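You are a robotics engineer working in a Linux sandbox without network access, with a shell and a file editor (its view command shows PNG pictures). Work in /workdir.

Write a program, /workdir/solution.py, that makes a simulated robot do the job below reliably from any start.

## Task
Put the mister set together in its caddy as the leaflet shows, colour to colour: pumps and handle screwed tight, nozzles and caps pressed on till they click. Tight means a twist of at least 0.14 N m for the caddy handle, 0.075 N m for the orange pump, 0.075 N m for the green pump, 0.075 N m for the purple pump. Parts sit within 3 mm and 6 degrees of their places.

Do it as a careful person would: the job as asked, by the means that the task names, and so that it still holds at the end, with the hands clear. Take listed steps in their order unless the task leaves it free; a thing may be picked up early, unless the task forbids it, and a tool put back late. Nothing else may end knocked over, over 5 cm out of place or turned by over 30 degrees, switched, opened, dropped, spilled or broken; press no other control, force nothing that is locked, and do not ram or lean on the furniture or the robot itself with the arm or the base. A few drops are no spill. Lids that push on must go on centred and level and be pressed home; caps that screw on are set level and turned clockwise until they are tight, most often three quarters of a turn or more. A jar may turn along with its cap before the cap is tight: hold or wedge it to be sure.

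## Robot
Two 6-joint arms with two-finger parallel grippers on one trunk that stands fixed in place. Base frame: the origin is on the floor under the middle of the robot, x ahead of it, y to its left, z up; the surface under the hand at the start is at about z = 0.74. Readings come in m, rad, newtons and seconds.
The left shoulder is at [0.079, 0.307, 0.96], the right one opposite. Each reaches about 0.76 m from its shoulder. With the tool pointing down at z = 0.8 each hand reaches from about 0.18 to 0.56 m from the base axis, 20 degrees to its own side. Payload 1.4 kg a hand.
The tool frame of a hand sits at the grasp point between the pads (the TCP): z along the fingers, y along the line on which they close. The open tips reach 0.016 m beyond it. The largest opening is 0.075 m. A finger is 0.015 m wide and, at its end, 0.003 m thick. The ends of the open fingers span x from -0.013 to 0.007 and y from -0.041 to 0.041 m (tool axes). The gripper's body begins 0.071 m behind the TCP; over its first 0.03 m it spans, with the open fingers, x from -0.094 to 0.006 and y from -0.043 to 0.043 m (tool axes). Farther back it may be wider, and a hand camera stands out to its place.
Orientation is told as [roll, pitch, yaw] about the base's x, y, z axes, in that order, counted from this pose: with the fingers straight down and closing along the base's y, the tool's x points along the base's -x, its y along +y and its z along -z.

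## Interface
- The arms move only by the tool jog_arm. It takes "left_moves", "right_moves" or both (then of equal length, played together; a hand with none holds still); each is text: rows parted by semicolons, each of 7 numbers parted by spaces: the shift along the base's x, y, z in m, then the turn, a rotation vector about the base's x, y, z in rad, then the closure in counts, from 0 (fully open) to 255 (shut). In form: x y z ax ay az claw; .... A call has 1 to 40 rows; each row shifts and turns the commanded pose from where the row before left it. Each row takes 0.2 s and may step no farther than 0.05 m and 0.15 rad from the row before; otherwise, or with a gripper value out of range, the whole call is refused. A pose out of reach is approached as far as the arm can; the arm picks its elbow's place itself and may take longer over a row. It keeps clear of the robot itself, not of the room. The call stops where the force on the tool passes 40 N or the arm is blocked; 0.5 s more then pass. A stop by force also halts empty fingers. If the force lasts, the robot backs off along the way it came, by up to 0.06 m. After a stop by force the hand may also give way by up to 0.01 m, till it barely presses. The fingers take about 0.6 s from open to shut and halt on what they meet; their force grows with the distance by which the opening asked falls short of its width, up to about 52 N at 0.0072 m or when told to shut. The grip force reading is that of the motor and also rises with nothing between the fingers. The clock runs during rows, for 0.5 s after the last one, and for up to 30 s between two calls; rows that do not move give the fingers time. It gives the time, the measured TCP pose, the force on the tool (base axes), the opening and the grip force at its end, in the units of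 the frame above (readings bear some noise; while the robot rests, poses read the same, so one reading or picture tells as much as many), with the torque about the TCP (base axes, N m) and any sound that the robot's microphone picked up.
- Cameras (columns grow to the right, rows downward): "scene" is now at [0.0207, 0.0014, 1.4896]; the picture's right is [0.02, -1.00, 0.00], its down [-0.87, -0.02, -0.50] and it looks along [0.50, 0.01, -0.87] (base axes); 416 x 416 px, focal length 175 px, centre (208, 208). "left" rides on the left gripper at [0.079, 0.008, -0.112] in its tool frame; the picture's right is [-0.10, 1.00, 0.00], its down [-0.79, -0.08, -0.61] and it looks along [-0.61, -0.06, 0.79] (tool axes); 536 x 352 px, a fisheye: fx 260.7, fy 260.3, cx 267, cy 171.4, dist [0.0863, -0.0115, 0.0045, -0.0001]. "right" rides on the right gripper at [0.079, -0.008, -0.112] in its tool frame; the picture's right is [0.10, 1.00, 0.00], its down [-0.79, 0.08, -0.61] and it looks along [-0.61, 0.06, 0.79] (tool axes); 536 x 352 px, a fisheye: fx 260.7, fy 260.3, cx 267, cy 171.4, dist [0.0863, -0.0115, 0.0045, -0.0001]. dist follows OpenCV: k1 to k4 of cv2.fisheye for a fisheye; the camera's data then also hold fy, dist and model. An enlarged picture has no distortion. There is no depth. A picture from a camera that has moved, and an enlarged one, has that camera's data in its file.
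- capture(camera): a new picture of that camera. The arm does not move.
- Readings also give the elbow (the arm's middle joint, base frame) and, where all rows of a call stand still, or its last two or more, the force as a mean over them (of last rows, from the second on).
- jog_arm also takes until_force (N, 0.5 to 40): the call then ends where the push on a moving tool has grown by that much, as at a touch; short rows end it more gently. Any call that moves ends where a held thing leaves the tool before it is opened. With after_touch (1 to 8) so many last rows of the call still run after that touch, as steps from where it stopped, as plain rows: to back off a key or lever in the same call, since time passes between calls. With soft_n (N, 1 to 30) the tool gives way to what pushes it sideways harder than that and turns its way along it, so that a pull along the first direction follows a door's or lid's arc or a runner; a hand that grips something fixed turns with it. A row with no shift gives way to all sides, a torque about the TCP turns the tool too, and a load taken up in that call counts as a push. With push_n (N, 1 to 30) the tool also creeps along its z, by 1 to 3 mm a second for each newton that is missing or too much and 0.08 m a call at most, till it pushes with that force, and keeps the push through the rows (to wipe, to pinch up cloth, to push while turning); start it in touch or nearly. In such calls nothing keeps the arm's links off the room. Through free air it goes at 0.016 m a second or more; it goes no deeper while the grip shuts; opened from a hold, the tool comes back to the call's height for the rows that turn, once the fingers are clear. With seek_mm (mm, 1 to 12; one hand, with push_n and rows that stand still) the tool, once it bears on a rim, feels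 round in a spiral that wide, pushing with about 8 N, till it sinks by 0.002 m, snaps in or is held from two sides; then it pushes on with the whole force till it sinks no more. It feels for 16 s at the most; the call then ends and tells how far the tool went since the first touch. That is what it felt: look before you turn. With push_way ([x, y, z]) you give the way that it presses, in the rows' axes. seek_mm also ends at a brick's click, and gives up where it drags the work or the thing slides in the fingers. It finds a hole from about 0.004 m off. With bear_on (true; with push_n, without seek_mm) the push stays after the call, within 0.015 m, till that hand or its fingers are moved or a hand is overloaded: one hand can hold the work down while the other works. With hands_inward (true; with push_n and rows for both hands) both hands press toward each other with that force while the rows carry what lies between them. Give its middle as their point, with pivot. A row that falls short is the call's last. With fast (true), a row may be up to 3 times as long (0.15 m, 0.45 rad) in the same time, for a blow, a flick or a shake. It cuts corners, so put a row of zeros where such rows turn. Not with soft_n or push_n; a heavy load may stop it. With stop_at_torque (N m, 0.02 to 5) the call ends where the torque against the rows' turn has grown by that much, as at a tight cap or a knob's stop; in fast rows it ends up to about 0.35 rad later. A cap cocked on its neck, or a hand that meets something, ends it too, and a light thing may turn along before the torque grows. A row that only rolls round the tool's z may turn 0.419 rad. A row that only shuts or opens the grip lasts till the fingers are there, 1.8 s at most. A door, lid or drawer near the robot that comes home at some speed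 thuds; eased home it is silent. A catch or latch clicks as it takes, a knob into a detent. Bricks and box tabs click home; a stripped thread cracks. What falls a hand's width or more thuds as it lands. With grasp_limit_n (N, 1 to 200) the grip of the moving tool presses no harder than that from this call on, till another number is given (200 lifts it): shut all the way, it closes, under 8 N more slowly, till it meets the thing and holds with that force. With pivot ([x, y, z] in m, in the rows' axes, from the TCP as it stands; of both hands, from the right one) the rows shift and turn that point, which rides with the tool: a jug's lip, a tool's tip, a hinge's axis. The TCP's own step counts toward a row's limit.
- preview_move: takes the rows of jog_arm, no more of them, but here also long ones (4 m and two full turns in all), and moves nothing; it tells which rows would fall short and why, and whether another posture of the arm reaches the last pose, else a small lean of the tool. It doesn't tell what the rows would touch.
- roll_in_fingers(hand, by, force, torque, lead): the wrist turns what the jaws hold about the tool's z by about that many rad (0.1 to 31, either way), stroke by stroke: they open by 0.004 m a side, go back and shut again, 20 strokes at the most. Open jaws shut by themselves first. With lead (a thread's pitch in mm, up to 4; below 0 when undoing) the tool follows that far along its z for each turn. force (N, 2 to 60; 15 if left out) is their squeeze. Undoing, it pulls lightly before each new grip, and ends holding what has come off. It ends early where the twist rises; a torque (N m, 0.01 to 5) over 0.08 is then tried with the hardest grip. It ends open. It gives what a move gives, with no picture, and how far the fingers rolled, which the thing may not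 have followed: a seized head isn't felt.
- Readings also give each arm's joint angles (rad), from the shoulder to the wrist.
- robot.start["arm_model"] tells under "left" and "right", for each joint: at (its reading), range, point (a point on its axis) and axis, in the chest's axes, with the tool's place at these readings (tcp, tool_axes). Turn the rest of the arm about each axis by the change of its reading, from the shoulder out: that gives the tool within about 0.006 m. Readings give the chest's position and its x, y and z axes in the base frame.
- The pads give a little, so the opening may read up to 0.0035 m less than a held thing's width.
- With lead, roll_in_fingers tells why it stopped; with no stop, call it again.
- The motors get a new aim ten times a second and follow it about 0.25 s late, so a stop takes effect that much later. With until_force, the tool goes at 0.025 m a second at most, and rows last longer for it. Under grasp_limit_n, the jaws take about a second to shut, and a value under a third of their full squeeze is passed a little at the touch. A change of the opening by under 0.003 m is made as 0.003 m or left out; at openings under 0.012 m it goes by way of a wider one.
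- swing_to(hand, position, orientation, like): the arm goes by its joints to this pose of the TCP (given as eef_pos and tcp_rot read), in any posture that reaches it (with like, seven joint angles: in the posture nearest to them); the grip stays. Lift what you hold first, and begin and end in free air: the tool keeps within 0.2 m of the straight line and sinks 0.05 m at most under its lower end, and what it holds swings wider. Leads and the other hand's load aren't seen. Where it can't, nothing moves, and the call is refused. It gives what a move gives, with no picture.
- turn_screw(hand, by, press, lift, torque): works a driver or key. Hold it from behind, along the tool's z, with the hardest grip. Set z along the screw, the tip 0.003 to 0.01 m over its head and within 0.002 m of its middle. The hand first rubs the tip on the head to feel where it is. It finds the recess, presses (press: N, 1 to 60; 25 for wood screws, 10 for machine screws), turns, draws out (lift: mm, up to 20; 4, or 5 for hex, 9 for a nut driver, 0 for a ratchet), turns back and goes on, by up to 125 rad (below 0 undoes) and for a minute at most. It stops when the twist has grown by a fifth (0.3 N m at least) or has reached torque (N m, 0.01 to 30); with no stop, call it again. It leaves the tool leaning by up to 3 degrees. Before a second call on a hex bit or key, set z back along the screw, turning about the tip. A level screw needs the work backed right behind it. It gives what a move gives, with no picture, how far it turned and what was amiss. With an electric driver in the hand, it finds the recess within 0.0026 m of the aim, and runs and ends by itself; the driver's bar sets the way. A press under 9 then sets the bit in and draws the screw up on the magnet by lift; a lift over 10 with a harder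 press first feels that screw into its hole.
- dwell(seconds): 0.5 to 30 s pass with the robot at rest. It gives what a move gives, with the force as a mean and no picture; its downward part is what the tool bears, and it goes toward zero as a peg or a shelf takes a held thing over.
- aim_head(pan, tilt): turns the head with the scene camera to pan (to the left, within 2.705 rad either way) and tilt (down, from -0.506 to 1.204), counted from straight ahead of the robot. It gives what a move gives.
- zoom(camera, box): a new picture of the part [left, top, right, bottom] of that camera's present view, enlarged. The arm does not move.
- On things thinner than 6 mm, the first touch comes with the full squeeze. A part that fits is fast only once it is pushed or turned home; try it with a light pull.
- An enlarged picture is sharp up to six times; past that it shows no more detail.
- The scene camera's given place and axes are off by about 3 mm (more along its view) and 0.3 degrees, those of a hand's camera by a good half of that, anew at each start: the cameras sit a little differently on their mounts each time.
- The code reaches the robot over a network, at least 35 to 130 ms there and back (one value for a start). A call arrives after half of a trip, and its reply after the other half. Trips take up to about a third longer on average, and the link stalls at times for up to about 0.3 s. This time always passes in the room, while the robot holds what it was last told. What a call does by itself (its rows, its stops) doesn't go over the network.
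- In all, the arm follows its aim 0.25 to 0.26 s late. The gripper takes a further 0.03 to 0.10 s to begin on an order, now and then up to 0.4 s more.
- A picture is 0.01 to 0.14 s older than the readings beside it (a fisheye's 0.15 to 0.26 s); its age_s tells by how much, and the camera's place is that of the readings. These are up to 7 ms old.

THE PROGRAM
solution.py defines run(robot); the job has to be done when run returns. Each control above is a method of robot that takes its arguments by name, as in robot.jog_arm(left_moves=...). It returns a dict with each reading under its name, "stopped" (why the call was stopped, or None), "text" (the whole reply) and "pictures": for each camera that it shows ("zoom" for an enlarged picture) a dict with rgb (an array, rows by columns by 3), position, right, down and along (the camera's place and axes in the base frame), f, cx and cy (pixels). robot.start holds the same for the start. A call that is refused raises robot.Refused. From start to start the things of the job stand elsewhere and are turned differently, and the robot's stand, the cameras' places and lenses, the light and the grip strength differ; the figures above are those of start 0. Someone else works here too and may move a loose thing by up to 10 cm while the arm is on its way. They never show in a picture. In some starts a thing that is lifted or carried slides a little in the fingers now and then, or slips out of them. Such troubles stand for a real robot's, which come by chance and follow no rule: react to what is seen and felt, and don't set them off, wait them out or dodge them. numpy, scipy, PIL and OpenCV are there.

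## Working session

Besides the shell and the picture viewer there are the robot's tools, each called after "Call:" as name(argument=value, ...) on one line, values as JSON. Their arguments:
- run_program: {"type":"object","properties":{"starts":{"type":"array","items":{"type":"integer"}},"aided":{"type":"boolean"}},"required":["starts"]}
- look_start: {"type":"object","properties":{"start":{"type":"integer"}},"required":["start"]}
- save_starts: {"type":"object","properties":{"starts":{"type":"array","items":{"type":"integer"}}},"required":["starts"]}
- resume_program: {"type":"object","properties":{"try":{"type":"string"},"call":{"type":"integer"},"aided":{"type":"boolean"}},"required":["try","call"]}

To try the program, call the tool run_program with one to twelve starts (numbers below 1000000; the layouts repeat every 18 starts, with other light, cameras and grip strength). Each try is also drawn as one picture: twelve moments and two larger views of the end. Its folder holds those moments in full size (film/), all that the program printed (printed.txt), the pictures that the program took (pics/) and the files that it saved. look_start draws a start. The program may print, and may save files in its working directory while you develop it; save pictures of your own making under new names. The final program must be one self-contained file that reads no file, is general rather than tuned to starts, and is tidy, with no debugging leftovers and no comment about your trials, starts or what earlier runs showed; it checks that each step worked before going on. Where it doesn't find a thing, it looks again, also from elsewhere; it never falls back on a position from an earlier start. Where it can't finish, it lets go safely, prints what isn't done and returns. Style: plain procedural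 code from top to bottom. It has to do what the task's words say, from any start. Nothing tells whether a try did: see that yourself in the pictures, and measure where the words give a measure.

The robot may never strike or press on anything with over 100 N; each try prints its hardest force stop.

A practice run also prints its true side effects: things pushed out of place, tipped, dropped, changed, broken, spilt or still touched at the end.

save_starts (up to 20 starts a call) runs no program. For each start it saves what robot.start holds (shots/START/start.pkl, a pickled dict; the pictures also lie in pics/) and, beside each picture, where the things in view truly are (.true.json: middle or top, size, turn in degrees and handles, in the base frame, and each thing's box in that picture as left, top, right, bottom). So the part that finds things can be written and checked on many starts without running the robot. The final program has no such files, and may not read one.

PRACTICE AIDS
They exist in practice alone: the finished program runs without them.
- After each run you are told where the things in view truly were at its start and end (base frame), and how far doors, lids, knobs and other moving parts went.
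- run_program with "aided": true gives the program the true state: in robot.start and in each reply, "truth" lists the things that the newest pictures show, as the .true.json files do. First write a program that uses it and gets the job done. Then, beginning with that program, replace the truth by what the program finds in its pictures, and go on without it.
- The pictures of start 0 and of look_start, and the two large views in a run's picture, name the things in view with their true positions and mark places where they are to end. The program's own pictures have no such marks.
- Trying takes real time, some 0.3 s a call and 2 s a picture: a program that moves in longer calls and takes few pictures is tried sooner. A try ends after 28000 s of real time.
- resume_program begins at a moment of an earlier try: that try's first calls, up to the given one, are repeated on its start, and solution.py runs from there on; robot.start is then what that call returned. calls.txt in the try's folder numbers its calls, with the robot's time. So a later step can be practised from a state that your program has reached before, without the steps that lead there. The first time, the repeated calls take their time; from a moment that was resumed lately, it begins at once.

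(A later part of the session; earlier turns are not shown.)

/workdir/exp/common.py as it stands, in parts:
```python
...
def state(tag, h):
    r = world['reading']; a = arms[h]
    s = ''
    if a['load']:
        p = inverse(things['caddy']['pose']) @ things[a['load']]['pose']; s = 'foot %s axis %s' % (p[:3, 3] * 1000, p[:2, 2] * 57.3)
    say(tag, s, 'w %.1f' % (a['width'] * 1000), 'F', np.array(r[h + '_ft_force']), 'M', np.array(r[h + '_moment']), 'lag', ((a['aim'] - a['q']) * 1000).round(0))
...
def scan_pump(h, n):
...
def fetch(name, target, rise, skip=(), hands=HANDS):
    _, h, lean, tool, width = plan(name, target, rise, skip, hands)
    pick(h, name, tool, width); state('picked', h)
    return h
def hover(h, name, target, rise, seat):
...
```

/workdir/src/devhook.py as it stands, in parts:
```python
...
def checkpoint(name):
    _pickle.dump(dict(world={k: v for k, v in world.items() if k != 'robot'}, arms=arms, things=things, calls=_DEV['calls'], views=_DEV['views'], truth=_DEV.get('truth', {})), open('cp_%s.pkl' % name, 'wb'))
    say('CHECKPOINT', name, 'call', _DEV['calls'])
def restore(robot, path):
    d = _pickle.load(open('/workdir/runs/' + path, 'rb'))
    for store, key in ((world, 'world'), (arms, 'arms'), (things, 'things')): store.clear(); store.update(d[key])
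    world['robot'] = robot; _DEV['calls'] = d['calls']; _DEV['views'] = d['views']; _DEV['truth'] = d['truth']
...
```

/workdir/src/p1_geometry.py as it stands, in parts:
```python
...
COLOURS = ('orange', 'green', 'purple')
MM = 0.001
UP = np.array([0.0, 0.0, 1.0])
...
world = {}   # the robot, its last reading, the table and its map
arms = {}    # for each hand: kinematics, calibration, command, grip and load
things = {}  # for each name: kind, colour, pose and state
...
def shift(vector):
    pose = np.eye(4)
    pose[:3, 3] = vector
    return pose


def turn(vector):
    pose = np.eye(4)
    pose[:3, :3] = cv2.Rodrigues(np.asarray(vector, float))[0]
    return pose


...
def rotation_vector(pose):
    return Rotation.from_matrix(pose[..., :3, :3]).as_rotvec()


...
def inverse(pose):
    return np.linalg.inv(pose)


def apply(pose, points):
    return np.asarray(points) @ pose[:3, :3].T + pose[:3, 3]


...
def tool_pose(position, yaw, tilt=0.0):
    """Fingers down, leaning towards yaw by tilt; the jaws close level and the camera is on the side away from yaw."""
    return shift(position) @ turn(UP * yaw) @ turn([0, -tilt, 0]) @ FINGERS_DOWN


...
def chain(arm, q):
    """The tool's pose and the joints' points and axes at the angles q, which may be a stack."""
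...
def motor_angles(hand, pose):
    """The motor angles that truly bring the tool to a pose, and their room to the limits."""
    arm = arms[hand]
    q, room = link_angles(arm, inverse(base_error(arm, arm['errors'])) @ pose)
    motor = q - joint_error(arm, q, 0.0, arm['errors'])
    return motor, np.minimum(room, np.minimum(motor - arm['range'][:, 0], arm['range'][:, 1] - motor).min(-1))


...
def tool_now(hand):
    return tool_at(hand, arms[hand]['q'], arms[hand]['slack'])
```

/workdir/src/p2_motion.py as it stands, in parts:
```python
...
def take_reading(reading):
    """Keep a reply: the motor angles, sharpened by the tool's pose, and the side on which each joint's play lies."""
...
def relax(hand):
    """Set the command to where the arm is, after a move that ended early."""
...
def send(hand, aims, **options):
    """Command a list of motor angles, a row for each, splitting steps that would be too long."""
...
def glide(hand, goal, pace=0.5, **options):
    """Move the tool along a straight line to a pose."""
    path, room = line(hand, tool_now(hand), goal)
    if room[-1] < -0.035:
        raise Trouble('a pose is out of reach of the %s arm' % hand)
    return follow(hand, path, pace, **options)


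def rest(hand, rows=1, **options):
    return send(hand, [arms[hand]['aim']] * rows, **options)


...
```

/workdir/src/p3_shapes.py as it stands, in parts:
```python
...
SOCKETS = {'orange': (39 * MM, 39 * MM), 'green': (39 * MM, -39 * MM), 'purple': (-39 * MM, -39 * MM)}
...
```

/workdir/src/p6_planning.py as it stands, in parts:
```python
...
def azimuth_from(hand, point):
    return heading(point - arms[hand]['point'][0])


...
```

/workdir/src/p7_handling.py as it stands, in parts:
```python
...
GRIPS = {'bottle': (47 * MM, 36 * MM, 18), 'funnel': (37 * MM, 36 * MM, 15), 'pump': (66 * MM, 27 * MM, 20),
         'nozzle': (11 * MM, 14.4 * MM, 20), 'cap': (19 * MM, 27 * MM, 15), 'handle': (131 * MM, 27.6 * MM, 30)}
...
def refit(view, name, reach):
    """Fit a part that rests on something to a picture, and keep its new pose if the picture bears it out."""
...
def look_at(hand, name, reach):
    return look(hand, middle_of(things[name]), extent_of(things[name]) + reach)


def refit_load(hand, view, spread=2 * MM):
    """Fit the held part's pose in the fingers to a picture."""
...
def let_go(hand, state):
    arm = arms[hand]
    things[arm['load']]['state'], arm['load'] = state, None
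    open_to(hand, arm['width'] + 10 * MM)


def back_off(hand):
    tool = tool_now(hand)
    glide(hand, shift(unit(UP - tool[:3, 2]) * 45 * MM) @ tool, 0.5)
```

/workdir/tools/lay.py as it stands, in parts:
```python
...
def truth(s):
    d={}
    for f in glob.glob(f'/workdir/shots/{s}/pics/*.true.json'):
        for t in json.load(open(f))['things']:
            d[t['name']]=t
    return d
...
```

```bash
cd /workdir; cat exp/common.py exp/e5.py exp/e6.py src/devhook.py tools/build.py tools/lib.py
```

```text
def aided_start(robot, n=8):
    start_up(robot)
    _DEV['truth'] = {t['name']: t for t in robot.start['truth']}
    for h in HANDS: park(h)
    robot.capture(camera='scene')
    things_from_truth(); say(list(things))
    note_caddy_place(things['caddy']['pose'])
    for h in HANDS[::-1]:
        sight_caddy(h, n, 0.035)
        say(h, (arms[h]['errors'] * 1000).reshape(5, 6), world['table'] * 1000, world['caddy places'][-1] * 1000)
    checkpoint('cal')
def plan(name, target, rise, skip=(), hands=HANDS):
    best = (np.inf,)
    for h in hands:
        for lean in LEANS:
            c, tool, width = best_grasp(h, name, lean)
            if c < best[0]:
                c2, pose = best_spin(h, name, hold_for(things[name]['kind'], lean), spins_of(target), rise, skip)
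                if c + c2 < best[0]: best = (c + c2, h, lean, tool, width)
    say('plan', name, best[:3])
    return best
def state(tag, h):
    r = world['reading']; a = arms[h]
    s = ''
    if a['load']:
        p = inverse(things['caddy']['pose']) @ things[a['load']]['pose']; s = 'foot %s axis %s' % (p[:3, 3] * 1000, p[:2, 2] * 57.3)
    say(tag, s, 'w %.1f' % (a['width'] * 1000), 'F', np.array(r[h + '_ft_force']), 'M', np.array(r[h + '_moment']), 'lag', ((a['aim'] - a['q']) * 1000).round(0))
def tr(name):
    t = _DEV['truth'].get(name); say('   truth', name, t and {k: v for k, v in t.items() if k not in ('name', 'box', 'size')})
def truth_to_arm():
    t = _DEV['truth']['bamboo caddy']
    M = things['caddy']['pose'] @ inverse(caddy_pose([*t['centre'][:2], np.radians(t['yaw'] + 180)], .74))
    M = shift(things['caddy']['pose'][:3, 3] - [*t['centre'][:2], .74])
    for n, th in things.items():
        if n != 'caddy' and th['state'] == 'loose':
            if th['kind'] == 'pump':
                t = _DEV['truth'][n]; th['pose'] = shift(t['centre']) @ turn(UP * np.radians(t['yaw'])) @ turn([0, np.radians(t['tilt']), 0]) @ shift(-UP * .0435)
            th['pose'] = M @ th['pose']
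def view_from(h, point, yaw, tilt, dist, radius):
    for dt in (0, -.1, -.2, .1, .2, -.3, .3):
        q, room = motor_angles(h, viewpoint(h, point, azimuth_from(h, point) + yaw, tilt + dt, dist))
        if room > .05 and clearance(h, q, balls_now(h))[0] > .012:
            travel(h, q); rest(h)
            return look(h, point, radius)
    say('no view', point, yaw, tilt)
def scan_pump(h, n):
    take_turn(h); open_to(h, .075)
    th = things[n]; mid = middle_of(th)
    v = view_from(h, mid, 0, 0.05, .24, .07); best = (0,)
    for y in np.arange(0, 6.28, .2):
        P = about(mid, turn(UP * y)) @ th['pose']
        o = _fit0(v, [('pump', np.eye(4))], P, shift(mid) @ turn(UP * heading(P[:, 2])), [.01, .01, .001, 0, .05, .2], .008)
        if o[1] > best[0]: best = (o[1], o[0])
    th['pose'] = best[1]; refit(v, n, .004)
def fetch(name, target, rise, skip=(), hands=HANDS):
    _, h, lean, tool, width = plan(name, target, rise, skip, hands)
    pick(h, name, tool, width); state('picked', h)
    return h
def hover(h, name, target, rise, seat):
    _, pose = best_spin(h, name, arms[h]['hold'], spins_of(target), rise, [seat])
    travel(h, motor_angles(h, shift(UP * (rise + .02)) @ pose @ inverse(arms[h]['hold']))[0], pace=.7)
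    glide(h, shift(UP * (rise + .006)) @ pose @ inverse(arms[h]['hold']), .3); rest(h)
    v = look(h, middle_of(things[name]) - UP * .02, .05 + extent_of(things[name])); refit_load(h, v)
    before = things[seat]['pose']
    if seat == 'caddy':
        after = fit(v, [('caddy', np.eye(4))], before, before @ shift(UP * CADDY_TOP), [.002, .002, .001, .003, .003, .005], .004, others_than())[0]
    else:
        refit(v, seat, .003); after = things[seat]['pose']
    pose = shift((after @ inverse(before) @ pose)[:3, 3] - pose[:3, 3]) @ pose
    return pose @ inverse(arms[h]['hold'])
def experiment(robot):
    restore(robot, '011_start0/cp_cal.pkl'); truth_to_arm()
    C = things['caddy']['pose']
    for name, target, rise in [('funnel', C @ shift([*FUNNEL_HOLE, 13 * MM]), 17 * MM)] + [(c + ' bottle', C @ shift([*SOCKETS[c], 9 * MM]), 22 * MM) for c in COLOURS]:
        h = fetch(name, target, rise)
        goal = hover(h, name, target, rise, 'caddy')
        foot = arms[h]['hold'][:3, 3]
        line_up(h, shift(UP * rise) @ goal, foot, .0005); state('over', h)
        sink(h, tool_now(h)[2, 3] - goal[2, 3] + .001, foot, 3); state('sunk', h)
        glide(h, tool_now(h), .2)
        let_go(h, 'set'); back_off(h); rest(h)
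        refit(look_at(h, name, .01), name, .004)
        checkpoint(name.replace(' ', '_'))
    for c in ('green', 'orange', 'purple'):
        scan_pump('right', c + ' pump')
        plan(c + ' pump', things[c + ' bottle']['pose'] @ shift(UP * .02), .068, [c + ' bottle'])
    checkpoint('scanned')
    robot.aim_head(pan=2.0, tilt=-.3)
def experiment(robot):
    restore(robot, '011_start0/cp_cal.pkl'); truth_to_arm()
    h = 'left'; a = arms[h]; L = {}
    goal = tool_pose([.5, .05, .93], azimuth_from(h, [.5, .05, 0]), .35); q = motor_angles(h, goal)[0]
    travel(h, q)
    def rec(tag):
        r = world['reading']; J = jacobian(a, a['q'], chain(a, a['q'])[0][:3, 3])
        L.setdefault(tag, []).append(np.r_[a['aim'] - q, a['q'] - q, J.T @ np.r_[r[h + '_ft_force'], r[h + '_moment']]] * 1000)
    for tag, d in (('j3', [0, 0, 3, 0, 0, 0]), ('j4', [0, 0, 0, 3, 0, 0]), ('weak', [0, 1.2, -3, 2, 0, 0]), ('j2', [0, 3, 0, 0, 0, 0])):
        send(h, [q + .06]); send(h, [q - .06]); send(h, [q])
        for k in list(range(1, 17)) + list(range(15, -1, -1)):
            send(h, [q + np.array(d) * k / 1000] * 2); rec(tag)
    up = motor_angles(h, shift(UP * .02) @ goal)[0] - q; say(q, up * 1000)
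    away = np.where(up < -0.002, -1, 1) * np.maximum(np.abs(up), 0.03)
    for n in (1, 2, 5):
        for k in range(10):
            send(h, [q + away * (1 + .03 * k)]); send(h, list(np.linspace(q + away, q, n + 1)[1:])); rec('ramp%d' % n)
            rest(h, 3); rec('ramp%d late' % n)
    _pickle.dump(L, open('L.pkl', 'wb'))
    park(h); robot.aim_head(pan=2.6, tilt=-.4)

# ================= dev hooks (never in the final file)
import pickle as _pickle, time as _time, os as _os, traceback as _tb
np.set_printoptions(linewidth=200, suppress=True, precision=2)
_DEV = dict(calls=0, views=0, fits=0, log=open('dev.txt', 'w', buffering=1), reuse=None)
def say(*a):
    print('[%d %.0fs]' % (_DEV['calls'], world.get('reading', {}).get('t', 0)), *a, file=_DEV['log'])
class _Counting:
    def __init__(s, robot): s.r = robot; s.start = robot.start; s.Refused = robot.Refused
    def __getattr__(s, name):
        def call(**k):
            _DEV['calls'] += 1
            r = getattr(s.r, name)(**k)
            extra = [l for l in r.get('text', '').split('\n') if l and not l.startswith(('left_', 'right_', 'chest', 'head', 't:', 'taken')) and 'joints allow' not in l and 'times; it has' not in l]
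            if extra: say('  ROBOT', name, extra)
            if 'truth' in r: _DEV.setdefault('truth', {}).update({t['name']: t for t in r['truth']})
            return r
        return call
_look0, _fit0 = look, fit
def look(camera, point, radius):
    view = _look0(camera, point, radius); _DEV['views'] += 1; view['n'] = _DEV['views']
    _os.makedirs('v', exist_ok=True)
    _pickle.dump(dict(view={k: v for k, v in view.items() if k not in ('shades', 'smooth')}, arms=arms, things=things, table=world['table']), open('v/%03d.pkl' % view['n'], 'wb'))
    return view
def fit(view, pieces, pose, frame, spread, reach, others=()):
    out = _fit0(view, pieces, pose, frame, spread, reach, others)
    im = view.setdefault('draw', np.clip(view['rgb'][..., ::-1] * 1.15, 0, 255).astype(np.uint8))
    P, T = visible_lines(view, pieces, out[0], others)
    if len(P):
        for u in project(view, apply(out[0], P)): cv2.circle(im, (int(round(u[0])), int(round(u[1]))), 1, (0, 255, 255) if out[1] > .6 else (0, 0, 255), -1)
    cv2.imwrite('v/%03d.jpg' % view['n'], im)
    d = six_of(inverse(frame) @ out[0] @ inverse(pose) @ frame)
    say('  fit v%d' % view['n'], view['camera'], [p[0] for p in pieces], 'share %.2f n %d' % (out[1], len(P)), 'd', d[:3] * 1000, np.degrees(d[3:]), 'sd', np.sqrt(np.diag(out[2]))[:3] * 1000)
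    return out
def checkpoint(name):
    _pickle.dump(dict(world={k: v for k, v in world.items() if k != 'robot'}, arms=arms, things=things, calls=_DEV['calls'], views=_DEV['views'], truth=_DEV.get('truth', {})), open('cp_%s.pkl' % name, 'wb'))
    say('CHECKPOINT', name, 'call', _DEV['calls'])
def restore(robot, path):
    d = _pickle.load(open('/workdir/runs/' + path, 'rb'))
    for store, key in ((world, 'world'), (arms, 'arms'), (things, 'things')): store.clear(); store.update(d[key])
    world['robot'] = robot; _DEV['calls'] = d['calls']; _DEV['views'] = d['views']; _DEV['truth'] = d['truth']
def things_from_truth():
    for n, t in _DEV['truth'].items():
        if 'size' not in t: continue
        c = np.array(t['centre']); w = n.split()
        if n == 'bamboo caddy': things['caddy'] = dict(kind='caddy', colour=None, state='loose', pose=caddy_pose([c[0], c[1], np.radians(t['yaw'] + 180)], .74))
        elif n == 'pump holder': things['rack'] = dict(kind='rack', colour=None, state='loose', pose=caddy_pose([c[0], c[1], np.radians(t['yaw'])], .74))
        elif w[-1] in SHAPES:
            k = w[-1]; name = n if w[0] in COLOURS else k
            things[name] = dict(kind=k, colour=w[0] if w[0] in COLOURS else None, state='loose', pose=shift(c - UP * SHAPES[k]['height'] / 2))
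def run(robot):
    t0 = _time.process_time()
    try:
        experiment(_Counting(robot))
    except Exception:
        say(_tb.format_exc()); print(_tb.format_exc()[-600:])
    say('END cpu %.0f' % (_time.process_time() - t0))
    checkpoint('end')
import sys, glob
src = ''.join(open(f).read() for f in sorted(glob.glob('/workdir/src/p[0-9]*.py')))
if len(sys.argv) > 1:
    src += ('_final_run = run\n' if '\ndef run(' in src else '') + open('/workdir/src/devhook.py').read() + '\n' + ''.join(open(f).read() for f in sys.argv[1:])
src = src.rstrip() + '\n'
compile(src, 'solution.py', 'exec')
open('/workdir/solution.py', 'w').write(src)
"""offline access to the program's functions:  from lib import *"""
import glob, pickle, sys, json
exec(compile(''.join(open(f).read() for f in sorted(glob.glob('/workdir/src/p[0-9]*.py'))), 'prog', 'exec'))
np.set_printoptions(linewidth=200, suppress=True, precision=2)
def load_view(path):
    d = pickle.load(open(path if path.startswith('/') else '/workdir/runs/' + path, 'rb'))
    arms.clear(); arms.update(d['arms']); things.clear(); things.update(d['things']); world['table'] = d['table']
    return with_shades(d['view'])
```

View /workdir/start0/pics/000_scene.png

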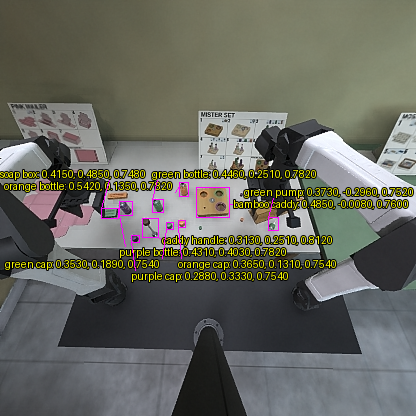

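```bash
cd /workdir; cat tools/lay.py; cat > tmp/a1.py <<'E'
import sys; sys.path.insert(0,'/workdir/tools')
from lib import *
d = pickle.load(open('/workdir/runs/011_start0/cp_cal.pkl','rb')); arms.update(d['arms']); world.update(d['world']); things.update(d['things'])
L = pickle.load(open('/workdir/runs/015_start0/L.pkl','rb'))
h='left'; a=arms[h]
goal = tool_pose([.5, .05, .93], azimuth_from(h, [.5, .05, 0]), .35); q = motor_angles(h, goal)[0]
print(q, a['range'].T)
T0=chain(a,q)[0]
R=turn(UP*q[0]*np.sign(a['axis'][0,2]))[:3,:3]
for k,v in L.items():
    v=np.array(v)/1000
    P=chain(a,q+v[:,6:12])[0]; C=chain(a,q+v[:,:6])[0]
    e=(P[:,:3,3]-T0[:3,3])@R*1000; c=(C[:,:3,3]-T0[:3,3])@R*1000
    r=rotation_vector(P@inverse(T0))@R*1000
    print(k)
    if 'ramp' in k: print(' mean',e.mean(0),r.mean(0),'sd',e.std(0),r.std(0))
    elif k in('j3','weak'):
        for i in range(0,len(v),2): print('  ',c[i].round(1),e[i].round(1),r[i].round(0),(v[i,:6]*1000).round(0),(v[i,6:12]*1000).round(0))
E
python3 tmp/a1.py
```

```text
import json, glob, pickle, numpy as np
def truth(s):
    d={}
    for f in glob.glob(f'/workdir/shots/{s}/pics/*.true.json'):
        for t in json.load(open(f))['things']:
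            d[t['name']]=t
    return d
if __name__=='__main__':
    allt=[truth(s) for s in range(18)]
    for n in ['pump holder','pink mailer right inner wall']:
        print([ (s,d[n]) for s,d in enumerate(allt) if n in d][:2])
    for n in ['purple bottle', 'purple cap', 'purple nozzle', 'purple pump', 'refill funnel']:
        print(n)
        print('   ', ' | '.join('%d:%.0f,%.0f,%.0f y%.0f t%d'%(s,*(np.array(d[n]['centre'])*1000),d[n]['yaw'],d[n]['tilt']) if ('pump' in n or 'caddy' in n or 'funnel' in n) else '%.0f,%.0f%s'%(*(np.array(d[n]['centre'][:2])*1000), '' if d[n]['tilt']==0 else ' t%d'%d[n]['tilt']) for s,d in enumerate(allt) if n in d))
[ 0.53  0.83  0.84  1.13  1.6  -0.03] [[-2.58 -1.54  0.03 -1.54  0.03 -2.06]
 [ 3.02  2.06  3.05  1.54  3.11  2.06]]
j3
   [-0.6  0.  -0.9] [0.6 1.7 2.7] [-3. -6. -3.] [0. 0. 3. 0. 0. 0.] [-5. -3. -4.  1. -5. -6.]
   [-1.9  0.  -2.6] [-0.8  1.8  0.2] [-3.  1. -3.] [0. 0. 9. 0. 0. 0.] [-5. -3.  4. -0. -5. -6.]
   [-3.1  0.  -4.3] [-1.4  1.7 -0.1] [-3.  4. -3.] [ 0.  0. 15.  0.  0.  0.] [-5. -3.  4.  3. -5. -7.]
   [-4.4  0.  -6. ] [-3.4  1.6 -3.7] [-4. 14. -3.] [ 0.  0. 21.  0.  0.  0.] [-5. -3. 19. -2. -6. -6.]
   [-5.7  0.  -7.7] [-4.5  1.6 -4.3] [-4. 19. -4.] [ 0.  0. 27.  0.  0.  0.] [-5. -3. 20.  2. -6. -7.]
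   [-7.   0.  -9.4] [-7.8  1.4 -7.5] [-3. 34. -5.] [ 0.  0. 33.  0.  0.  0.] [-4. -2. 29.  7. -6. -7.]
   [ -8.3   0.  -11.1] [-7.4  1.5 -7.5] [-3. 32. -5.] [ 0.  0. 39.  0.  0.  0.] [-4. -4. 32.  4. -6. -8.]
   [ -9.6   0.  -12.7] [ -9.    1.5 -11.6] [-1. 40. -5.] [ 0.  0. 45.  0.  0.  0.] [-4. -4. 48. -4. -4. -8.]
   [ -9.6   0.  -12.7] [ -9.    0.7 -11.6] [-1. 40. -6.] [ 0.  0. 45.  0.  0.  0.] [-2. -4. 48. -4. -4. -7.]
   [ -8.3   0.  -11.1] [-8.9  1.1 -9.7] [-3. 38. -3.] [ 0.  0. 39.  0.  0.  0.] [-3. -4. 41.  2. -5. -5.]
   [-7.   0.  -9.4] [-8.3  0.9 -9.4] [-2. 36. -3.] [ 0.  0. 33.  0.  0.  0.] [-3. -4. 39.  1. -3. -5.]
   [-5.7  0.  -7.7] [-7.5  0.9 -8.3] [-2. 33. -3.] [ 0.  0. 27.  0.  0.  0.] [-2. -3. 34.  2. -3. -5.]
   [-4.4  0.  -6. ] [-3.5  1.4 -3.8] [-3. 14. -2.] [ 0.  0. 21.  0.  0.  0.] [-4. -3. 19. -2. -4. -4.]
   [-3.1  0.  -4.3] [-3.8  1.4 -2.7] [-2. 15. -1.] [ 0.  0. 15.  0.  0.  0.] [-4. -2. 13.  5. -4. -4.]
   [-1.9  0.  -2.6] [-2.9  1.  -1.4] [-2. 13. -3.] [0. 0. 9. 0. 0. 0.] [-3. -0.  4.  9. -4. -5.]
   [-0.6  0.  -0.9] [-1.6  0.9 -1.2] [-2.  7. -3.] [0. 0. 3. 0. 0. 0.] [-3. -1.  6.  2. -3. -5.]
j4
weak
   [ 0.1 -0.   0.2] [ 3.9  2.3 10.6] [ -4. -34.  -6.] [ 0.  1. -3.  2.  0.  0.] [ -6. -19.  -3. -12.  -8. -11.]
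   [ 0.3 -0.   0.6] [2.8 1.8 7.8] [ -5. -24.  -7.] [ 0.  4. -9.  6.  0.  0.] [ -6. -14.  -2.  -8. -10. -10.]
   [ 0.5 -0.   1. ] [1.2 2.  5.3] [ -5. -13.  -5.] [  0.   6. -15.  10.   0.   0.] [-6. -8. -5. -0. -9. -9.]
   [ 0.7 -0.   1.4] [1.2 1.8 5.3] [ -5. -13.  -7.] [  0.   8. -21.  14.   0.   0.] [ -6.  -8.  -5.  -0.  -9. -10.]
   [ 0.9 -0.   1.9] [0.7 1.9 5.3] [ -5. -11.  -7.] [  0.  11. -27.  18.   0.   0.] [ -6.  -8.  -5.   2.  -9. -10.]
   [ 1.  -0.   2.3] [1.  1.6 5.5] [ -5. -11.  -7.] [  0.  13. -33.  22.   0.   0.] [ -5.  -5. -11.   5.  -9. -10.]
   [ 1.2 -0.   2.7] [1.1 1.6 5.7] [ -5. -11.  -7.] [  0.  16. -39.  26.   0.   0.] [ -5.  -5. -12.   6.  -9. -10.]
   [ 1.4 -0.   3.1] [2.4 1.5 6.8] [-6. -7. -2.] [  0.  18. -45.  30.   0.   0.] [ -5.  12. -48.  29.  -8.  -5.]
   [ 1.4 -0.   3.1] [2.3 1.2 7. ] [-6. -7. -2.] [  0.  18. -45.  30.   0.   0.] [ -5.  11. -48.  29.  -8.  -5.]
   [ 1.2 -0.   2.7] [2.2 1.2 7. ] [-6. -7. -2.] [  0.  16. -39.  26.   0.   0.] [ -5.  10. -46.  28.  -8.  -5.]
   [ 1.  -0.   2.3] [2.2 1.  6.8] [-6. -7. -3.] [  0.  13. -33.  22.   0.   0.] [ -4.  10. -45.  27.  -8.  -4.]
   [ 0.9 -0.   1.9] [2.  1.  6.6] [-6. -6. -2.] [  0.  11. -27.  18.   0.   0.] [ -4.  11. -45.  28.  -7.  -4.]
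   [ 0.7 -0.   1.4] [2.  1.  6.5] [-6. -6. -2.] [  0.   8. -21.  14.   0.   0.] [ -4.  11. -45.  28.  -8.  -4.]
   [ 0.5 -0.   1. ] [1.9 0.8 6.2] [-6. -5. -3.] [  0.   6. -15.  10.   0.   0.] [ -4.  11. -43.  27.  -7.  -4.]
   [ 0.3 -0.   0.6] [1.  1.  4.1] [-6. -0. -3.] [ 0.  4. -9.  6.  0.  0.] [ -4.  11. -36.  24.  -8.  -4.]
   [ 0.1 -0.   0.2] [0.2 0.5 1.7] [-6.  4. -1.] [ 0.  1. -3.  2.  0.  0.] [ -3.  10. -25.  19.  -7.  -2.]
j2
ramp1
 mean [ 0.53 -2.52 -3.53] [ 2.6  10.19 -0.65] sd [1.01 0.8  2.8 ] [1.88 4.79 1.07]
ramp1 late
 mean [ 0.24 -1.97 -4.2 ] [ 2.46 11.77  0.68] sd [1.   0.96 2.33] [2.15 4.02 0.74]
ramp2
 mean [-0.31 -1.31 -4.47] [ 4.06 13.31  2.04] sd [0.86 0.49 1.83] [1.61 4.87 1.8 ]
ramp2 late
 mean [-0.42 -1.11 -4.65] [ 3.87 14.01  2.45] sd [0.86 0.41 1.88] [1.26 4.85 1.57]
ramp5
 mean [-0.15 -0.89 -4.18] [ 4.65 12.52  4.2 ] sd [0.56 0.53 1.65] [2.67 3.03 2.37]
ramp5 late
 mean [-0.22 -0.84 -4.49] [ 4.24 13.07  3.8 ] sd [0.52 0.58 1.56] [2.6  2.9  2.39]
```

```bash
cd /workdir; cat > tmp/a2.py <<'E'
import sys; sys.path.insert(0,'/workdir/tools')
from lay import truth
import numpy as np
for s in range(18):
    d=truth(s); c=d.get('bamboo caddy')
    if not c: print(s,'none'); continue
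    p=np.array(c['centre'][:2]); y=np.radians(c['yaw']+180); R=np.array([[np.cos(y),-np.sin(y)],[np.sin(y),np.cos(y)]])
    out=[]
    for o in [(0,0),(.039,.039),(.039,-.039),(-.039,-.039)]:
        q=p+R@o; out.append('%.2f/%.2f'%(np.linalg.norm(q-[.06,.3]),np.linalg.norm(q-[.06,-.3])))
    print(s,p,round(c['yaw']),out)
E
python3 tmp/a2.py; ls runs/014_start0 runs/014_start0/v | head -60; tail -50 runs/014_start0/dev.txt | cut -c1-220
```

```text
0 [ 0.485 -0.008] -175 ['0.52/0.52', '0.53/0.57', '0.58/0.53', '0.52/0.46']
1 [ 0.504 -0.034] 28 ['0.56/0.52', '0.58/0.48', '0.50/0.48', '0.54/0.56']
2 [0.412 0.24 ] -41 ['0.36/0.64', '0.30/0.61', '0.35/0.69', '0.41/0.68']
3 [0.487 0.127] 5 ['0.46/0.60', '0.45/0.55', '0.41/0.60', '0.48/0.66']
4 [ 0.526 -0.06 ] -67 ['0.59/0.52', '0.54/0.49', '0.58/0.57', '0.64/0.56']
5 [ 0.507 -0.102] 144 ['0.60/0.49', '0.64/0.54', '0.64/0.48', '0.57/0.44']
6 [ 0.497 -0.07 ] -87 ['0.57/0.49', '0.52/0.48', '0.58/0.55', '0.63/0.52']
7 [0.538 0.056] 10 ['0.54/0.60', '0.53/0.54', '0.48/0.58', '0.55/0.65']
8 [0.525 0.025] -90 ['0.54/0.57', '0.49/0.56', '0.56/0.62', '0.59/0.58']
9 [0.478 0.082] -100 ['0.47/0.57', '0.42/0.58', '0.50/0.62', '0.52/0.56']
10 [0.365 0.088] -10 ['0.37/0.49', '0.36/0.44', '0.32/0.51', '0.39/0.55']
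11 [0.463 0.229] 88 ['0.41/0.67', '0.45/0.66', '0.38/0.61', '0.37/0.68']
12 [0.465 0.11 ] -88 ['0.45/0.58', '0.40/0.58', '0.47/0.63', '0.50/0.58']
13 [0.421 0.117] -164 ['0.40/0.55', '0.41/0.61', '0.46/0.57', '0.41/0.50']
14 [0.47  0.062] -8 ['0.47/0.55', '0.46/0.49', '0.42/0.55', '0.50/0.60']
15 [ 0.543 -0.009] 15 ['0.57/0.56', '0.58/0.52', '0.52/0.54', '0.57/0.61']
16 [0.532 0.126] -94 ['0.50/0.64', '0.46/0.64', '0.53/0.69', '0.55/0.64']
17 [0.34  0.116] -165 ['0.34/0.50', '0.34/0.56', '0.39/0.51', '0.34/0.45']
runs/014_start0:
calls.txt
cp_end.pkl
cp_funnel.pkl
cp_green_bottle.pkl
cp_orange_bottle.pkl
cp_purple_bottle.pkl
cp_scanned.pkl
dev.txt
film
film.png
pics
printed.txt
solution.py
v

runs/014_start0/v:
017.jpg
017.pkl
018.jpg
018.pkl
019.jpg
019.pkl
020.jpg
020.pkl
021.jpg
021.pkl
022.jpg
022.pkl
023.jpg
023.pkl
024.jpg
024.pkl
025.jpg
025.pkl
026.jpg
026.pkl
027.jpg
027.pkl
028.jpg
028.pkl
029.jpg
029.pkl
030.jpg
030.pkl
031.jpg
031.pkl
032.jpg
032.pkl
033.jpg
033.pkl
034.jpg
034.pkl
035.jpg
035.pkl
[96 188s] picked foot [ 66.78 139.98  34.54] axis [0.28 0.08] w 35.5 F [ 0.7  0.  -2. ] M [-0.01  0.01  0.  ] lag [  2. -24.  -0.   1.  -1.   0.]
[100 193s]   fit v23 left ['bottle'] share 0.84 n 98 d [ 2.22 -0.13 -1.26] [ 0.35  2.81 -0.13] sd [0.41 0.09 0.51]
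[100 193s]   fit v23 left ['caddy'] share 1.00 n 159 d [-0.34  0.09  0.3 ] [-0.04 -0.03  0.08] sd [0.15 0.18 0.26]
[102 196s]    line_up [-1.34 -0.6   0.99] [ 0.86 -1.22 -2.02  5.78  3.22  1.82]
[104 199s]    line_up [-2.1  -0.16 -1.03] [-1.64 -0.7   4.85  0.52 -3.95 -1.21]
[106 201s]    line_up [-0.9  -0.65 -1.43] [-0.44 -0.4   6.95 -6.52 -0.17 -1.34]
[108 203s]    line_up [ 0.86 -1.95  2.32] [ -0.5    1.79 -11.5    6.03  -1.6   -2.88]
[110 205s]    line_up [ 0.46 -3.21  6.28] [  2.31  -2.78 -19.36  16.63   1.62   4.17]
[112 208s]    line_up [-1.77  1.04 -4.64] [-3.76  3.86 10.63 -8.07 -3.91 -1.74]
[112 208s] over foot [36.95 40.32 26.66] axis [ 0.39 -0.07] w 35.5 F [-2.3  2.   0.6] M [0.06 0.04 0.03] lag [ -1.   7.  16. -16.  -2.  -2.]
[113 210s] sunk foot [37.96 39.39 24.92] axis [-0.2   0.39] w 35.5 F [-1.1  1.5 10.2] M [ 0.05 -0.02 -0.01] lag [ -0.  58.  33. -28.  -4.  -1.]
[118 214s]   fit v24 left ['bottle'] share 0.14 n 197 d [-4.01 -2.54  1.43] [ 0.03 -0.02 -0.  ] sd [0.54 0.16 0.39]
[118 214s] CHECKPOINT orange_bottle call 118
[118 214s] plan green bottle (np.float64(2.24346625495225), 'left', np.float64(0.5235987755982988))
[122 220s]   fit v25 left ['bottle'] share 0.82 n 188 d [-0.39  0.8  -0.34] [-0.1  -0.01  0.  ] sd [0.25 0.13 0.17]
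[128 228s]   fit v26 left ['bottle'] share 0.87 n 179 d [-0.47  0.06  0.73] [ 0.07  0.04 -0.04] sd [0.24 0.05 0.29]
[128 228s] picked foot [-17.85 262.2   39.23] axis [0.25 0.27] w 35.5 F [-0.1 -0.2 -2.3] M [ 0.   -0.05 -0.03] lag [  4. -18.  -2.  -5.   3.   4.]
[132 236s]   fit v27 left ['bottle'] share 0.89 n 93 d [-0.49  0.03  0.48] [ 0.03  0.95 -0.02] sd [0.42 0.09 0.46]
[132 236s]   fit v27 left ['caddy'] share 1.00 n 152 d [-0.11  0.24 -0.07] [-0.03 -0.   -0.06] sd [0.15 0.13 0.24]
[134 238s]    line_up [-0.8  -1.1   1.01] [-0.34  2.56 -9.41  9.05 -0.07  1.51]
[136 240s]    line_up [-1.12 -1.76 -1.83] [  0.03  -1.46  10.98 -12.86  -3.5   -1.76]
[138 243s]    line_up [-0.3  -0.4  -0.46] [-1.5  -0.6   3.43 -3.94 -0.71 -3.12]
[138 243s] over foot [ 38.51 -39.19  30.5 ] axis [-0.08 -0.  ] w 35.5 F [-2.3  1.3  1.1] M [0.01 0.01 0.03] lag [ -2.   9.   8. -11.  -4.  -0.]
[139 245s] sunk foot [ 40.83 -40.86  23.29] axis [-0.45  0.41] w 35.5 F [-4.6  3.3  8.9] M [ 0.   -0.01  0.03] lag [ -0.  47.  46. -20.  -4.   4.]
[144 250s]   fit v28 left ['bottle'] share 0.44 n 202 d [1.82 0.43 1.63] [ 0.1  -0.02 -0.  ] sd [0.28 0.07 0.23]
[144 250s] CHECKPOINT green_bottle call 144
[144 250s] plan purple bottle (np.float64(0.977516322881075), 'left', np.float64(0.3490658503988659))
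[148 256s]   fit v29 left ['bottle'] share 0.92 n 181 d [-0.11  2.31 -0.64] [-0.03 -0.03  0.  ] sd [0.25 0.06 0.24]
[154 265s]   fit v30 left ['bottle'] share 0.91 n 178 d [-0.16  0.16 -0.03] [-0.06 -0.19  0.03] sd [0.2  0.05 0.26]
[154 265s] picked foot [-20.19 415.34  38.96] axis [0.12 0.05] w 35.5 F [-0.6  0.  -1.6] M [-0.01  0.   -0.01] lag [  2. -21.  -0.  -5.   1.   3.]
[158 273s]   fit v31 left ['bottle'] share 0.92 n 90 d [-0.34 -0.08  0.54] [ 0.02  0.58 -0.01] sd [0.38 0.08 0.47]
[158 273s]   fit v31 left ['caddy'] share 0.98 n 141 d [-0.1   0.23  0.09] [-0.03 -0.05  0.02] sd [0.16 0.14 0.25]
[160 275s]    line_up [-0.61 -0.52  0.04] [-1.49 -3.44  6.13 -5.13 -1.7  -1.36]
[162 278s]    line_up [-2.12  0.16 -3.06] [-0.52  7.74 -3.37  4.44 -0.96  2.06]
[164 281s]    line_up [-0.72 -0.11 -0.72] [-1.81  2.62 -2.03  2.05 -1.54 -1.68]
[166 283s]    line_up [-1.   -1.86  3.61] [ 0.79 -6.19 -2.77  4.83 -1.31  0.2 ]
[168 285s]    line_up [-0.6  -0.51 -0.6 ] [-0.69  5.91 -8.92  6.74 -0.47 -4.29]
[168 285s] over foot [-39.71 -39.25  30.47] axis [ 0.09 -0.2 ] w 35.5 F [ 0.6 -1.   0.2] M [ 0.    0.01 -0.01] lag [ -1.   2.  26. -24.  -2.   1.]
[169 288s] sunk foot [-40.22 -38.53   8.14] axis [-0.12  0.06] w 35.5 F [ 2.8 -2.2  5. ] M [0.01 0.07 0.02] lag [-1. 33. 13.  5. -4.  2.]
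[174 292s]   fit v32 left ['bottle'] share 0.73 n 203 d [ 0.95 -0.39  1.39] [ 0.04 -0.03 -0.  ] sd [0.31 0.07 0.24]
[174 292s] CHECKPOINT purple_bottle call 174
[179 304s]   fit v33 right ['pump'] share 0.87 n 147 d [0.1  0.12 0.46] [-0.   -0.12 -0.01] sd [0.14 0.18 0.63]
[179 304s] plan green pump (np.float64(8.117740727062452), 'right', np.float64(-0.6981317007977318))
[183 310s]   fit v34 right ['pump'] share 0.81 n 140 d [ 0.25 -0.02  0.72] [-0.    0.25  0.  ] sd [0.24 0.05 0.57]
[183 310s] plan orange pump (inf,)
[187 316s]   fit v35 right ['pump'] share 0.85 n 124 d [-0.9   0.11  1.59] [ 0.    0.76 -0.09] sd [0.41 0.08 0.59]
[187 316s] plan purple pump (inf,)
[187 316s] CHECKPOINT scanned call 187
[188 316s] END cpu 10
[188 316s] CHECKPOINT end call 188
```

```bash
cd /workdir; cat > exp/e7.py <<'E'
def descend(h, goal, point, height=.024, stages=4):
    a = arms[h]
    glide(h, shift(UP * height) @ goal, .3)
    for k in range(stages):
        now = tool_now(h)
        miss = apply(goal, point) - apply(now, point)
        state(' stage', h)
        step = shift(miss * [.8, .8, 1 / (stages - k)])
        dq = motor_angles(h, step @ now)[0] - motor_angles(h, now)[0]
        send(h, [a['aim'] + dq / 2, a['aim'] + dq])
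def seek(h, force, mm=5):
    a = arms[h]
    r = take_reading(world['robot'].jog_arm(**{h + '_moves': '0 0 0 0 0 0 %d' % a['claw']}, push_n=force, seek_mm=mm, push_way=[0, 0, -1]))
    state('sought', h); relax(h); state('relaxed', h)
def experiment(robot):
    restore(robot, '014_start0/cp_funnel.pkl')
    GRIPS['bottle'] = (.047, .036, 40)
    C = things['caddy']['pose']
    for c, off in zip(COLOURS, ([.0025, 0, 0], [0, .0025, 0], [0, 0, 0])):
        name, target, rise = c + ' bottle', C @ shift([*SOCKETS[c], 9 * MM]), 21 * MM
        h = fetch(name, target, rise)
        goal = hover(h, name, target, rise + .02, 'caddy')
        foot = arms[h]['hold'][:3, 3]
        descend(h, shift(UP * rise + off) @ goal, foot); state('over', h)
        seek(h, 8)
        refit_load(h, look_at(h, name, .005))
        let_go(h, 'set'); back_off(h); rest(h)
        things[name]['pose'] = target
        refit(look_at(h, name, .01), name, .004)
        checkpoint(name.replace(' ', '_'))
    for c in ('green', 'orange', 'purple'):
        scan_pump('right', c + ' pump')
    checkpoint('scanned')
    robot.aim_head(pan=2.6, tilt=-.4)
E
python3 tools/build.py exp/common.py exp/e7.py; grep CHECK runs/014_start0/dev.txt
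```

```text
[85 166s] CHECKPOINT funnel call 85
[118 214s] CHECKPOINT orange_bottle call 118
[144 250s] CHECKPOINT green_bottle call 144
[174 292s] CHECKPOINT purple_bottle call 174
[187 316s] CHECKPOINT scanned call 187
[188 316s] CHECKPOINT end call 188
```

Call:
resume_program(try="014_start0", call=85)

```text
start 0: the program ran to its end; ended at 346 s after 93 calls; force stops 0; side effects: none; picture: runs/016_start0/film.png
truly, at the start (base frame, m): bamboo caddy middle [0.485, -0.008, 0.76], turned -175.0 degrees; orange bottle middle [0.542, 0.135, 0.782], turned 167.0 degrees; green bottle middle [0.446, 0.251, 0.782], turned 158.0 degrees; purple bottle middle [0.431, 0.403, 0.782], turned -9.0 degrees; refill funnel middle [0.461, -0.332, 0.813], turned -158.0 degrees; caddy handle middle [0.313, 0.251, 0.812], turned -164.0 degrees; orange pump middle [0.52, -0.453, 0.753], turned -14.0 degrees; orange nozzle middle [0.391, -0.151, 0.747], turned -151.0 degrees; orange cap middle [0.365, 0.131, 0.754], turned -11.0 degrees; green pump middle [0.373, -0.296, 0.752], turned -130.0 degrees; green nozzle middle [0.346, 0.044, 0.747], turned 33.0 degrees; green cap middle [0.353, 0.189, 0.754], turned -174.0 degrees; purple pump middle [0.563, -0.38, 0.753], turned -179.0 degrees; purple nozzle middle [0.534, -0.159, 0.747], turned 21.0 degrees; purple cap middle [0.288, 0.333, 0.754], turned 92.0 degrees; soap box middle [0.415, 0.485, 0.748], turned -84.0 degrees
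truly, at the end (base frame, m): bamboo caddy middle [0.486, -0.008, 0.76], turned -175.0 degrees; orange bottle middle [0.497, 0.044, 0.785], turned 80.0 degrees; green bottle middle [0.516, -0.026, 0.785], turned 97.0 degrees; refill funnel middle [0.443, 0.027, 0.77], turned -70.0 degrees; orange pump middle [0.52, -0.453, 0.753], turned -14.0 degrees; orange nozzle middle [0.391, -0.151, 0.747], turned -151.0 degrees; orange cap middle [0.365, 0.131, 0.754], turned -11.0 degrees; green pump middle [0.373, -0.296, 0.752], turned -130.0 degrees; green nozzle middle [0.346, 0.044, 0.747], turned 33.0 degrees; green cap middle [0.353, 0.189, 0.754], turned -174.0 degrees; purple pump middle [0.563, -0.38, 0.753], turned -179.0 degrees; purple nozzle middle [0.534, -0.159, 0.747], turned 21.0 degrees; pump holder middle [0.451, -0.307, 0.775], turned -68.0 degrees; mister leaflet middle [0.778, -0.145, 0.873], turned -92.0 degrees; long blue tile middle [0.583, -0.792, 0.744], turned -88.0 degrees; long blue tile middle [0.471, -0.792, 0.744], turned -94.0 degrees
```

```bash
cd /workdir; cut -c1-260 runs/016_start0/dev.txt
```

```text
[85 166s] plan orange bottle (np.float64(0.9780065085500274), 'left', np.float64(0.3490658503988659))
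[90 180s]   fit v21 left ['bottle'] share 0.97 n 181 d [-0.45  1.97 -0.29] [-0.07 -0.07  0.  ] sd [0.23 0.07 0.23]
[96 188s]   fit v22 left ['bottle'] share 0.94 n 179 d [-0.08  0.1  -0.08] [ 0.16 -0.33 -0.06] sd [0.2  0.07 0.27]
[96 188s] picked foot [ 66.3  138.24  34.35] axis [ 0.4  -0.02] w 35.0 F [-0.7 -0.2 -1.9] M [-0.01 -0.02 -0.01] lag [  1. -28.   5.  -4.  -1.   1.]
[100 192s]   fit v23 left ['bottle'] share 0.99 n 97 d [-0.44 -0.01  0.5 ] [-0.06  0.61  0.02] sd [0.36 0.09 0.48]
[100 192s]   fit v23 left ['caddy'] share 1.00 n 166 d [-0.45  0.32  0.02] [-0.01 -0.01 -0.02] sd [0.15 0.19 0.29]
[101 193s]  stage foot [40.34 40.35 47.49] axis [ 0.33 -0.33] w 35.0 F [-1.1  0.7 -1.3] M [-0.05 -0.01  0.05] lag [ -1. -27.   9.  -7.   4.  -3.]
[102 194s]  stage foot [42.03 39.36 48.01] axis [-0.02 -0.13] w 35.0 F [ 3.6 -2.3  0. ] M [0.   0.   0.02] lag [ -0. -18.   9. -10.   2.  -4.]
[103 195s]  stage foot [42.31 39.02 43.29] axis [-0.15 -0.01] w 35.0 F [ 1.2 -1.4 -0.1] M [0.01 0.   0.  ] lag [  1. -17.  12. -10.   4.  -2.]
[104 196s]  stage foot [40.56 40.36 34.93] axis [-0.02 -0.14] w 35.0 F [ 3.8 -2.8 -0.6] M [0.04 0.02 0.01] lag [  1. -16.   4.  -6.   3.  -2.]
[105 197s] over foot [42.33 39.   34.48] axis [-0.35  0.15] w 35.0 F [ 3.7 -2.3 -1. ] M [ 0.    0.07 -0.01] lag [ 3. -7.  4. -7.  5.  0.]
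[106 197s]   ROBOT jog_arm ['the left tool went since the first touch: [0.0025, -0.0008, -0.0001]']
[106 216s] sought foot [51.18 32.63 25.22] axis [-5.36  2.61] w 35.0 F [-0.3  1.2 12. ] M [-0.11  0.16 -0.06] lag [  -9.   66. -196.  216.  -15.   -9.]
[107 216s] relaxed foot [51.86 32.57 26.86] axis [-5.53  2.68] w 35.0 F [ 2.4 -0.5 -0.7] M [-0.01  0.   -0.03] lag [ 2.  3. -0.  0. -1. -0.]
[108 216s]   fit v24 left ['bottle'] share 0.90 n 179 d [ 0.31 -0.03 -0.31] [ 0.13 -0.39 -0.05] sd [0.21 0.07 0.27]
[112 220s]   fit v25 left ['bottle'] share 0.18 n 186 d [-1.99 -0.39 -0.35] [ 0.01  0.   -0.  ] sd [0.4  0.27 0.76]
[112 220s] CHECKPOINT orange_bottle call 112
[112 220s] plan green bottle (np.float64(2.224236171799433), 'left', np.float64(0.5235987755982988))
[116 225s]   fit v26 left ['bottle'] share 0.85 n 188 d [-0.61  1.25  0.08] [-0.02  0.04  0.  ] sd [0.26 0.14 0.17]
[122 233s]   fit v27 left ['bottle'] share 0.87 n 175 d [-1.1   0.13  1.27] [ 0.08 -0.12 -0.05] sd [0.26 0.05 0.29]
[122 233s] picked foot [-17.98 262.56  38.5 ] axis [0.01 0.16] w 35.0 F [ 0.3  0.4 -1. ] M [ 0.02 -0.02  0.  ] lag [  1. -14. -15.   7.   0.   1.]
[126 240s]   fit v28 left ['bottle'] share 0.94 n 90 d [-0.57 -0.03  0.6 ] [ 0.04  0.97 -0.02] sd [0.43 0.09 0.44]
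[126 240s]   fit v28 left ['caddy'] share 0.97 n 146 d [0.17 0.44 0.19] [ 0.   -0.04 -0.02] sd [0.16 0.14 0.26]
[127 241s]  stage foot [ 36.76 -34.9   47.98] axis [ 0.82 -0.5 ] w 35.0 F [ 6.4 -4.1  0.3] M [0.04 0.04 0.02] lag [ -2. -32.  17. -21.   1.  -6.]
[128 242s]  stage foot [ 38.22 -35.98  49.26] axis [ 0.49 -0.27] w 35.0 F [-1.8  0.5 -1.2] M [0.01 0.01 0.03] lag [ -4. -14.   4. -19.  -1.  -7.]
[129 243s]  stage foot [ 41.14 -38.63  50.19] axis [-0.1   0.25] w 35.0 F [-3.3  0.9 -1.2] M [ 0.01 -0.01  0.04] lag [ -5.  -6.  11. -21.  -1.  -7.]
[130 244s]  stage foot [ 40.08 -36.69  38.56] axis [-0.14  0.28] w 35.0 F [ 2.1 -1.5  0.7] M [0.01 0.05 0.  ] lag [ -4.  -8.   8. -15.  -1.  -7.]
[131 245s] over foot [ 41.97 -37.42  34.93] axis [-0.61  0.61] w 35.0 F [ 0.9 -2.2  1.1] M [ 0.02  0.01 -0.02] lag [ -3.  -3.  14. -16.  -2.  -6.]
[132 245s]   ROBOT jog_arm ['the left tool went since the first touch: [0.0003, -0.0018, -0.0007]']
[132 265s] sought foot [ 56.91 -52.07  26.8 ] axis [-9.87  7.05] w 35.0 F [1.8 0.3 9.7] M [ 0.1  -0.09 -0.01] lag [ -22.   94. -307.  406.  -36.  -12.]
[133 265s] relaxed foot [ 58.4  -52.62  28.55] axis [-10.23   7.25] w 35.0 F [-3.1  2.6  1.7] M [-0.02  0.02 -0.02] lag [ 2.  2. -2.  7. -2.  0.]
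[134 265s]   fit v29 left ['bottle'] share 0.92 n 182 d [ 0.37  0.01 -0.43] [-0.04 -0.42  0.02] sd [0.24 0.05 0.25]
[138 269s]   fit v30 left ['bottle'] share 0.26 n 181 d [ 0.21  0.19 -0.41] [-0.04  0.02 -0.  ] sd [0.31 0.21 0.23]
[138 269s] CHECKPOINT green_bottle call 138
[138 269s] plan purple bottle (np.float64(0.977516322881075), 'left', np.float64(0.3490658503988659))
[142 276s]   fit v31 left ['bottle'] share 0.88 n 179 d [-0.23  1.95 -0.68] [-0.06 -0.04  0.  ] sd [0.25 0.06 0.24]
[148 284s]   fit v32 left ['bottle'] share 0.92 n 177 d [-0.53  0.12  0.02] [-0.05 -0.15  0.02] sd [0.21 0.05 0.27]
[148 284s] picked foot [-19.29 416.26  40.24] axis [-0.31 -0.05] w 35.0 F [ 0.3 -0.5 -1.6] M [ 0.04 -0.04 -0.03] lag [ -1. -14. -15.   7.  -3.  -3.]
[152 292s]   fit v33 left ['bottle'] share 0.92 n 92 d [-0.08  0.05  0.44] [-0.1   0.27  0.04] sd [0.38 0.08 0.48]
[152 292s]   fit v33 left ['caddy'] share 0.82 n 138 d [0.47 0.73 0.17] [-0.01 -0.03 -0.01] sd [0.18 0.15 0.3 ]
[153 293s]  stage foot [-39.12 -38.5   53.08] axis [-0.01  0.14] w 35.0 F [ 2.7 -2.8  0.1] M [0.03 0.02 0.03] lag [ -3. -14.  -4.   1.  -3.  -6.]
[154 294s]  stage foot [-37.92 -40.64  53.07] axis [-0.25  0.58] w 35.0 F [ 3.7 -2.9  2.4] M [0.03 0.02 0.  ] lag [-5. -9.  7. -7. -1. -8.]
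[155 295s]  stage foot [-37.53 -42.69  52.33] axis [-0.63  1.39] w 35.0 F [-0.9 -1.1  2.9] M [-0.02 -0.02  0.01] lag [-6.  1. 14. -8.  4. -8.]
[156 296s]  stage foot [-36.92 -44.68  52.29] axis [-1.34  2.47] w 35.0 F [ 2.5 -2.   4.7] M [0.04 0.04 0.03] lag [-10.  17.  23. -11.   6. -12.]
[157 297s] over foot [-40.15 -34.89  26.9 ] axis [-0.82  1.91] w 35.0 F [-0.4 -0.5  0.7] M [-0.02  0.07  0.01] lag [ -5.  18.  12. -14.   8.  -7.]
[158 297s]   ROBOT jog_arm ['the left tool went since the first touch: [0.0022, -0.0015, -0.0011]']
[158 314s] sought foot [-35.59 -39.96  25.42] axis [-4.38  5.15] w 34.8 F [-0.9  1.   8.1] M [ 0.14  0.06 -0.04] lag [ -13.   83. -139.  156.   -1.  -11.]
[159 315s] relaxed foot [-34.63 -40.59  26.87] axis [-4.64  5.29] w 34.8 F [ 2.3 -2.7  0.2] M [ 0.07 -0.02 -0.01] lag [-0.  3. -0.  3. -2. -0.]
[160 315s]   fit v34 left ['bottle'] share 0.70 n 179 d [-1.12  0.12  0.69] [-0.18  3.74  0.07] sd [0.26 0.05 0.31]
[164 318s]   fit v35 left ['bottle'] share 0.70 n 194 d [-0.64  0.74  1.02] [-0.02  0.01 -0.  ] sd [0.22 0.23 0.24]
[164 318s] CHECKPOINT purple_bottle call 164
[169 330s]   fit v36 right ['pump'] share 0.82 n 147 d [0.11 0.14 0.55] [-0.    0.08 -0.05] sd [0.15 0.18 0.65]
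[173 336s]   fit v37 right ['pump'] share 0.81 n 140 d [ 0.2  -0.02  0.47] [ 0.   -0.02  0.02] sd [0.24 0.06 0.55]
[177 341s]   fit v38 right ['pump'] share 0.85 n 124 d [-0.84  0.09  1.53] [-0.    0.91 -0.04] sd [0.41 0.08 0.59]
[177 341s] CHECKPOINT scanned call 177
[178 341s] END cpu 9
[178 341s] CHECKPOINT end call 178
```

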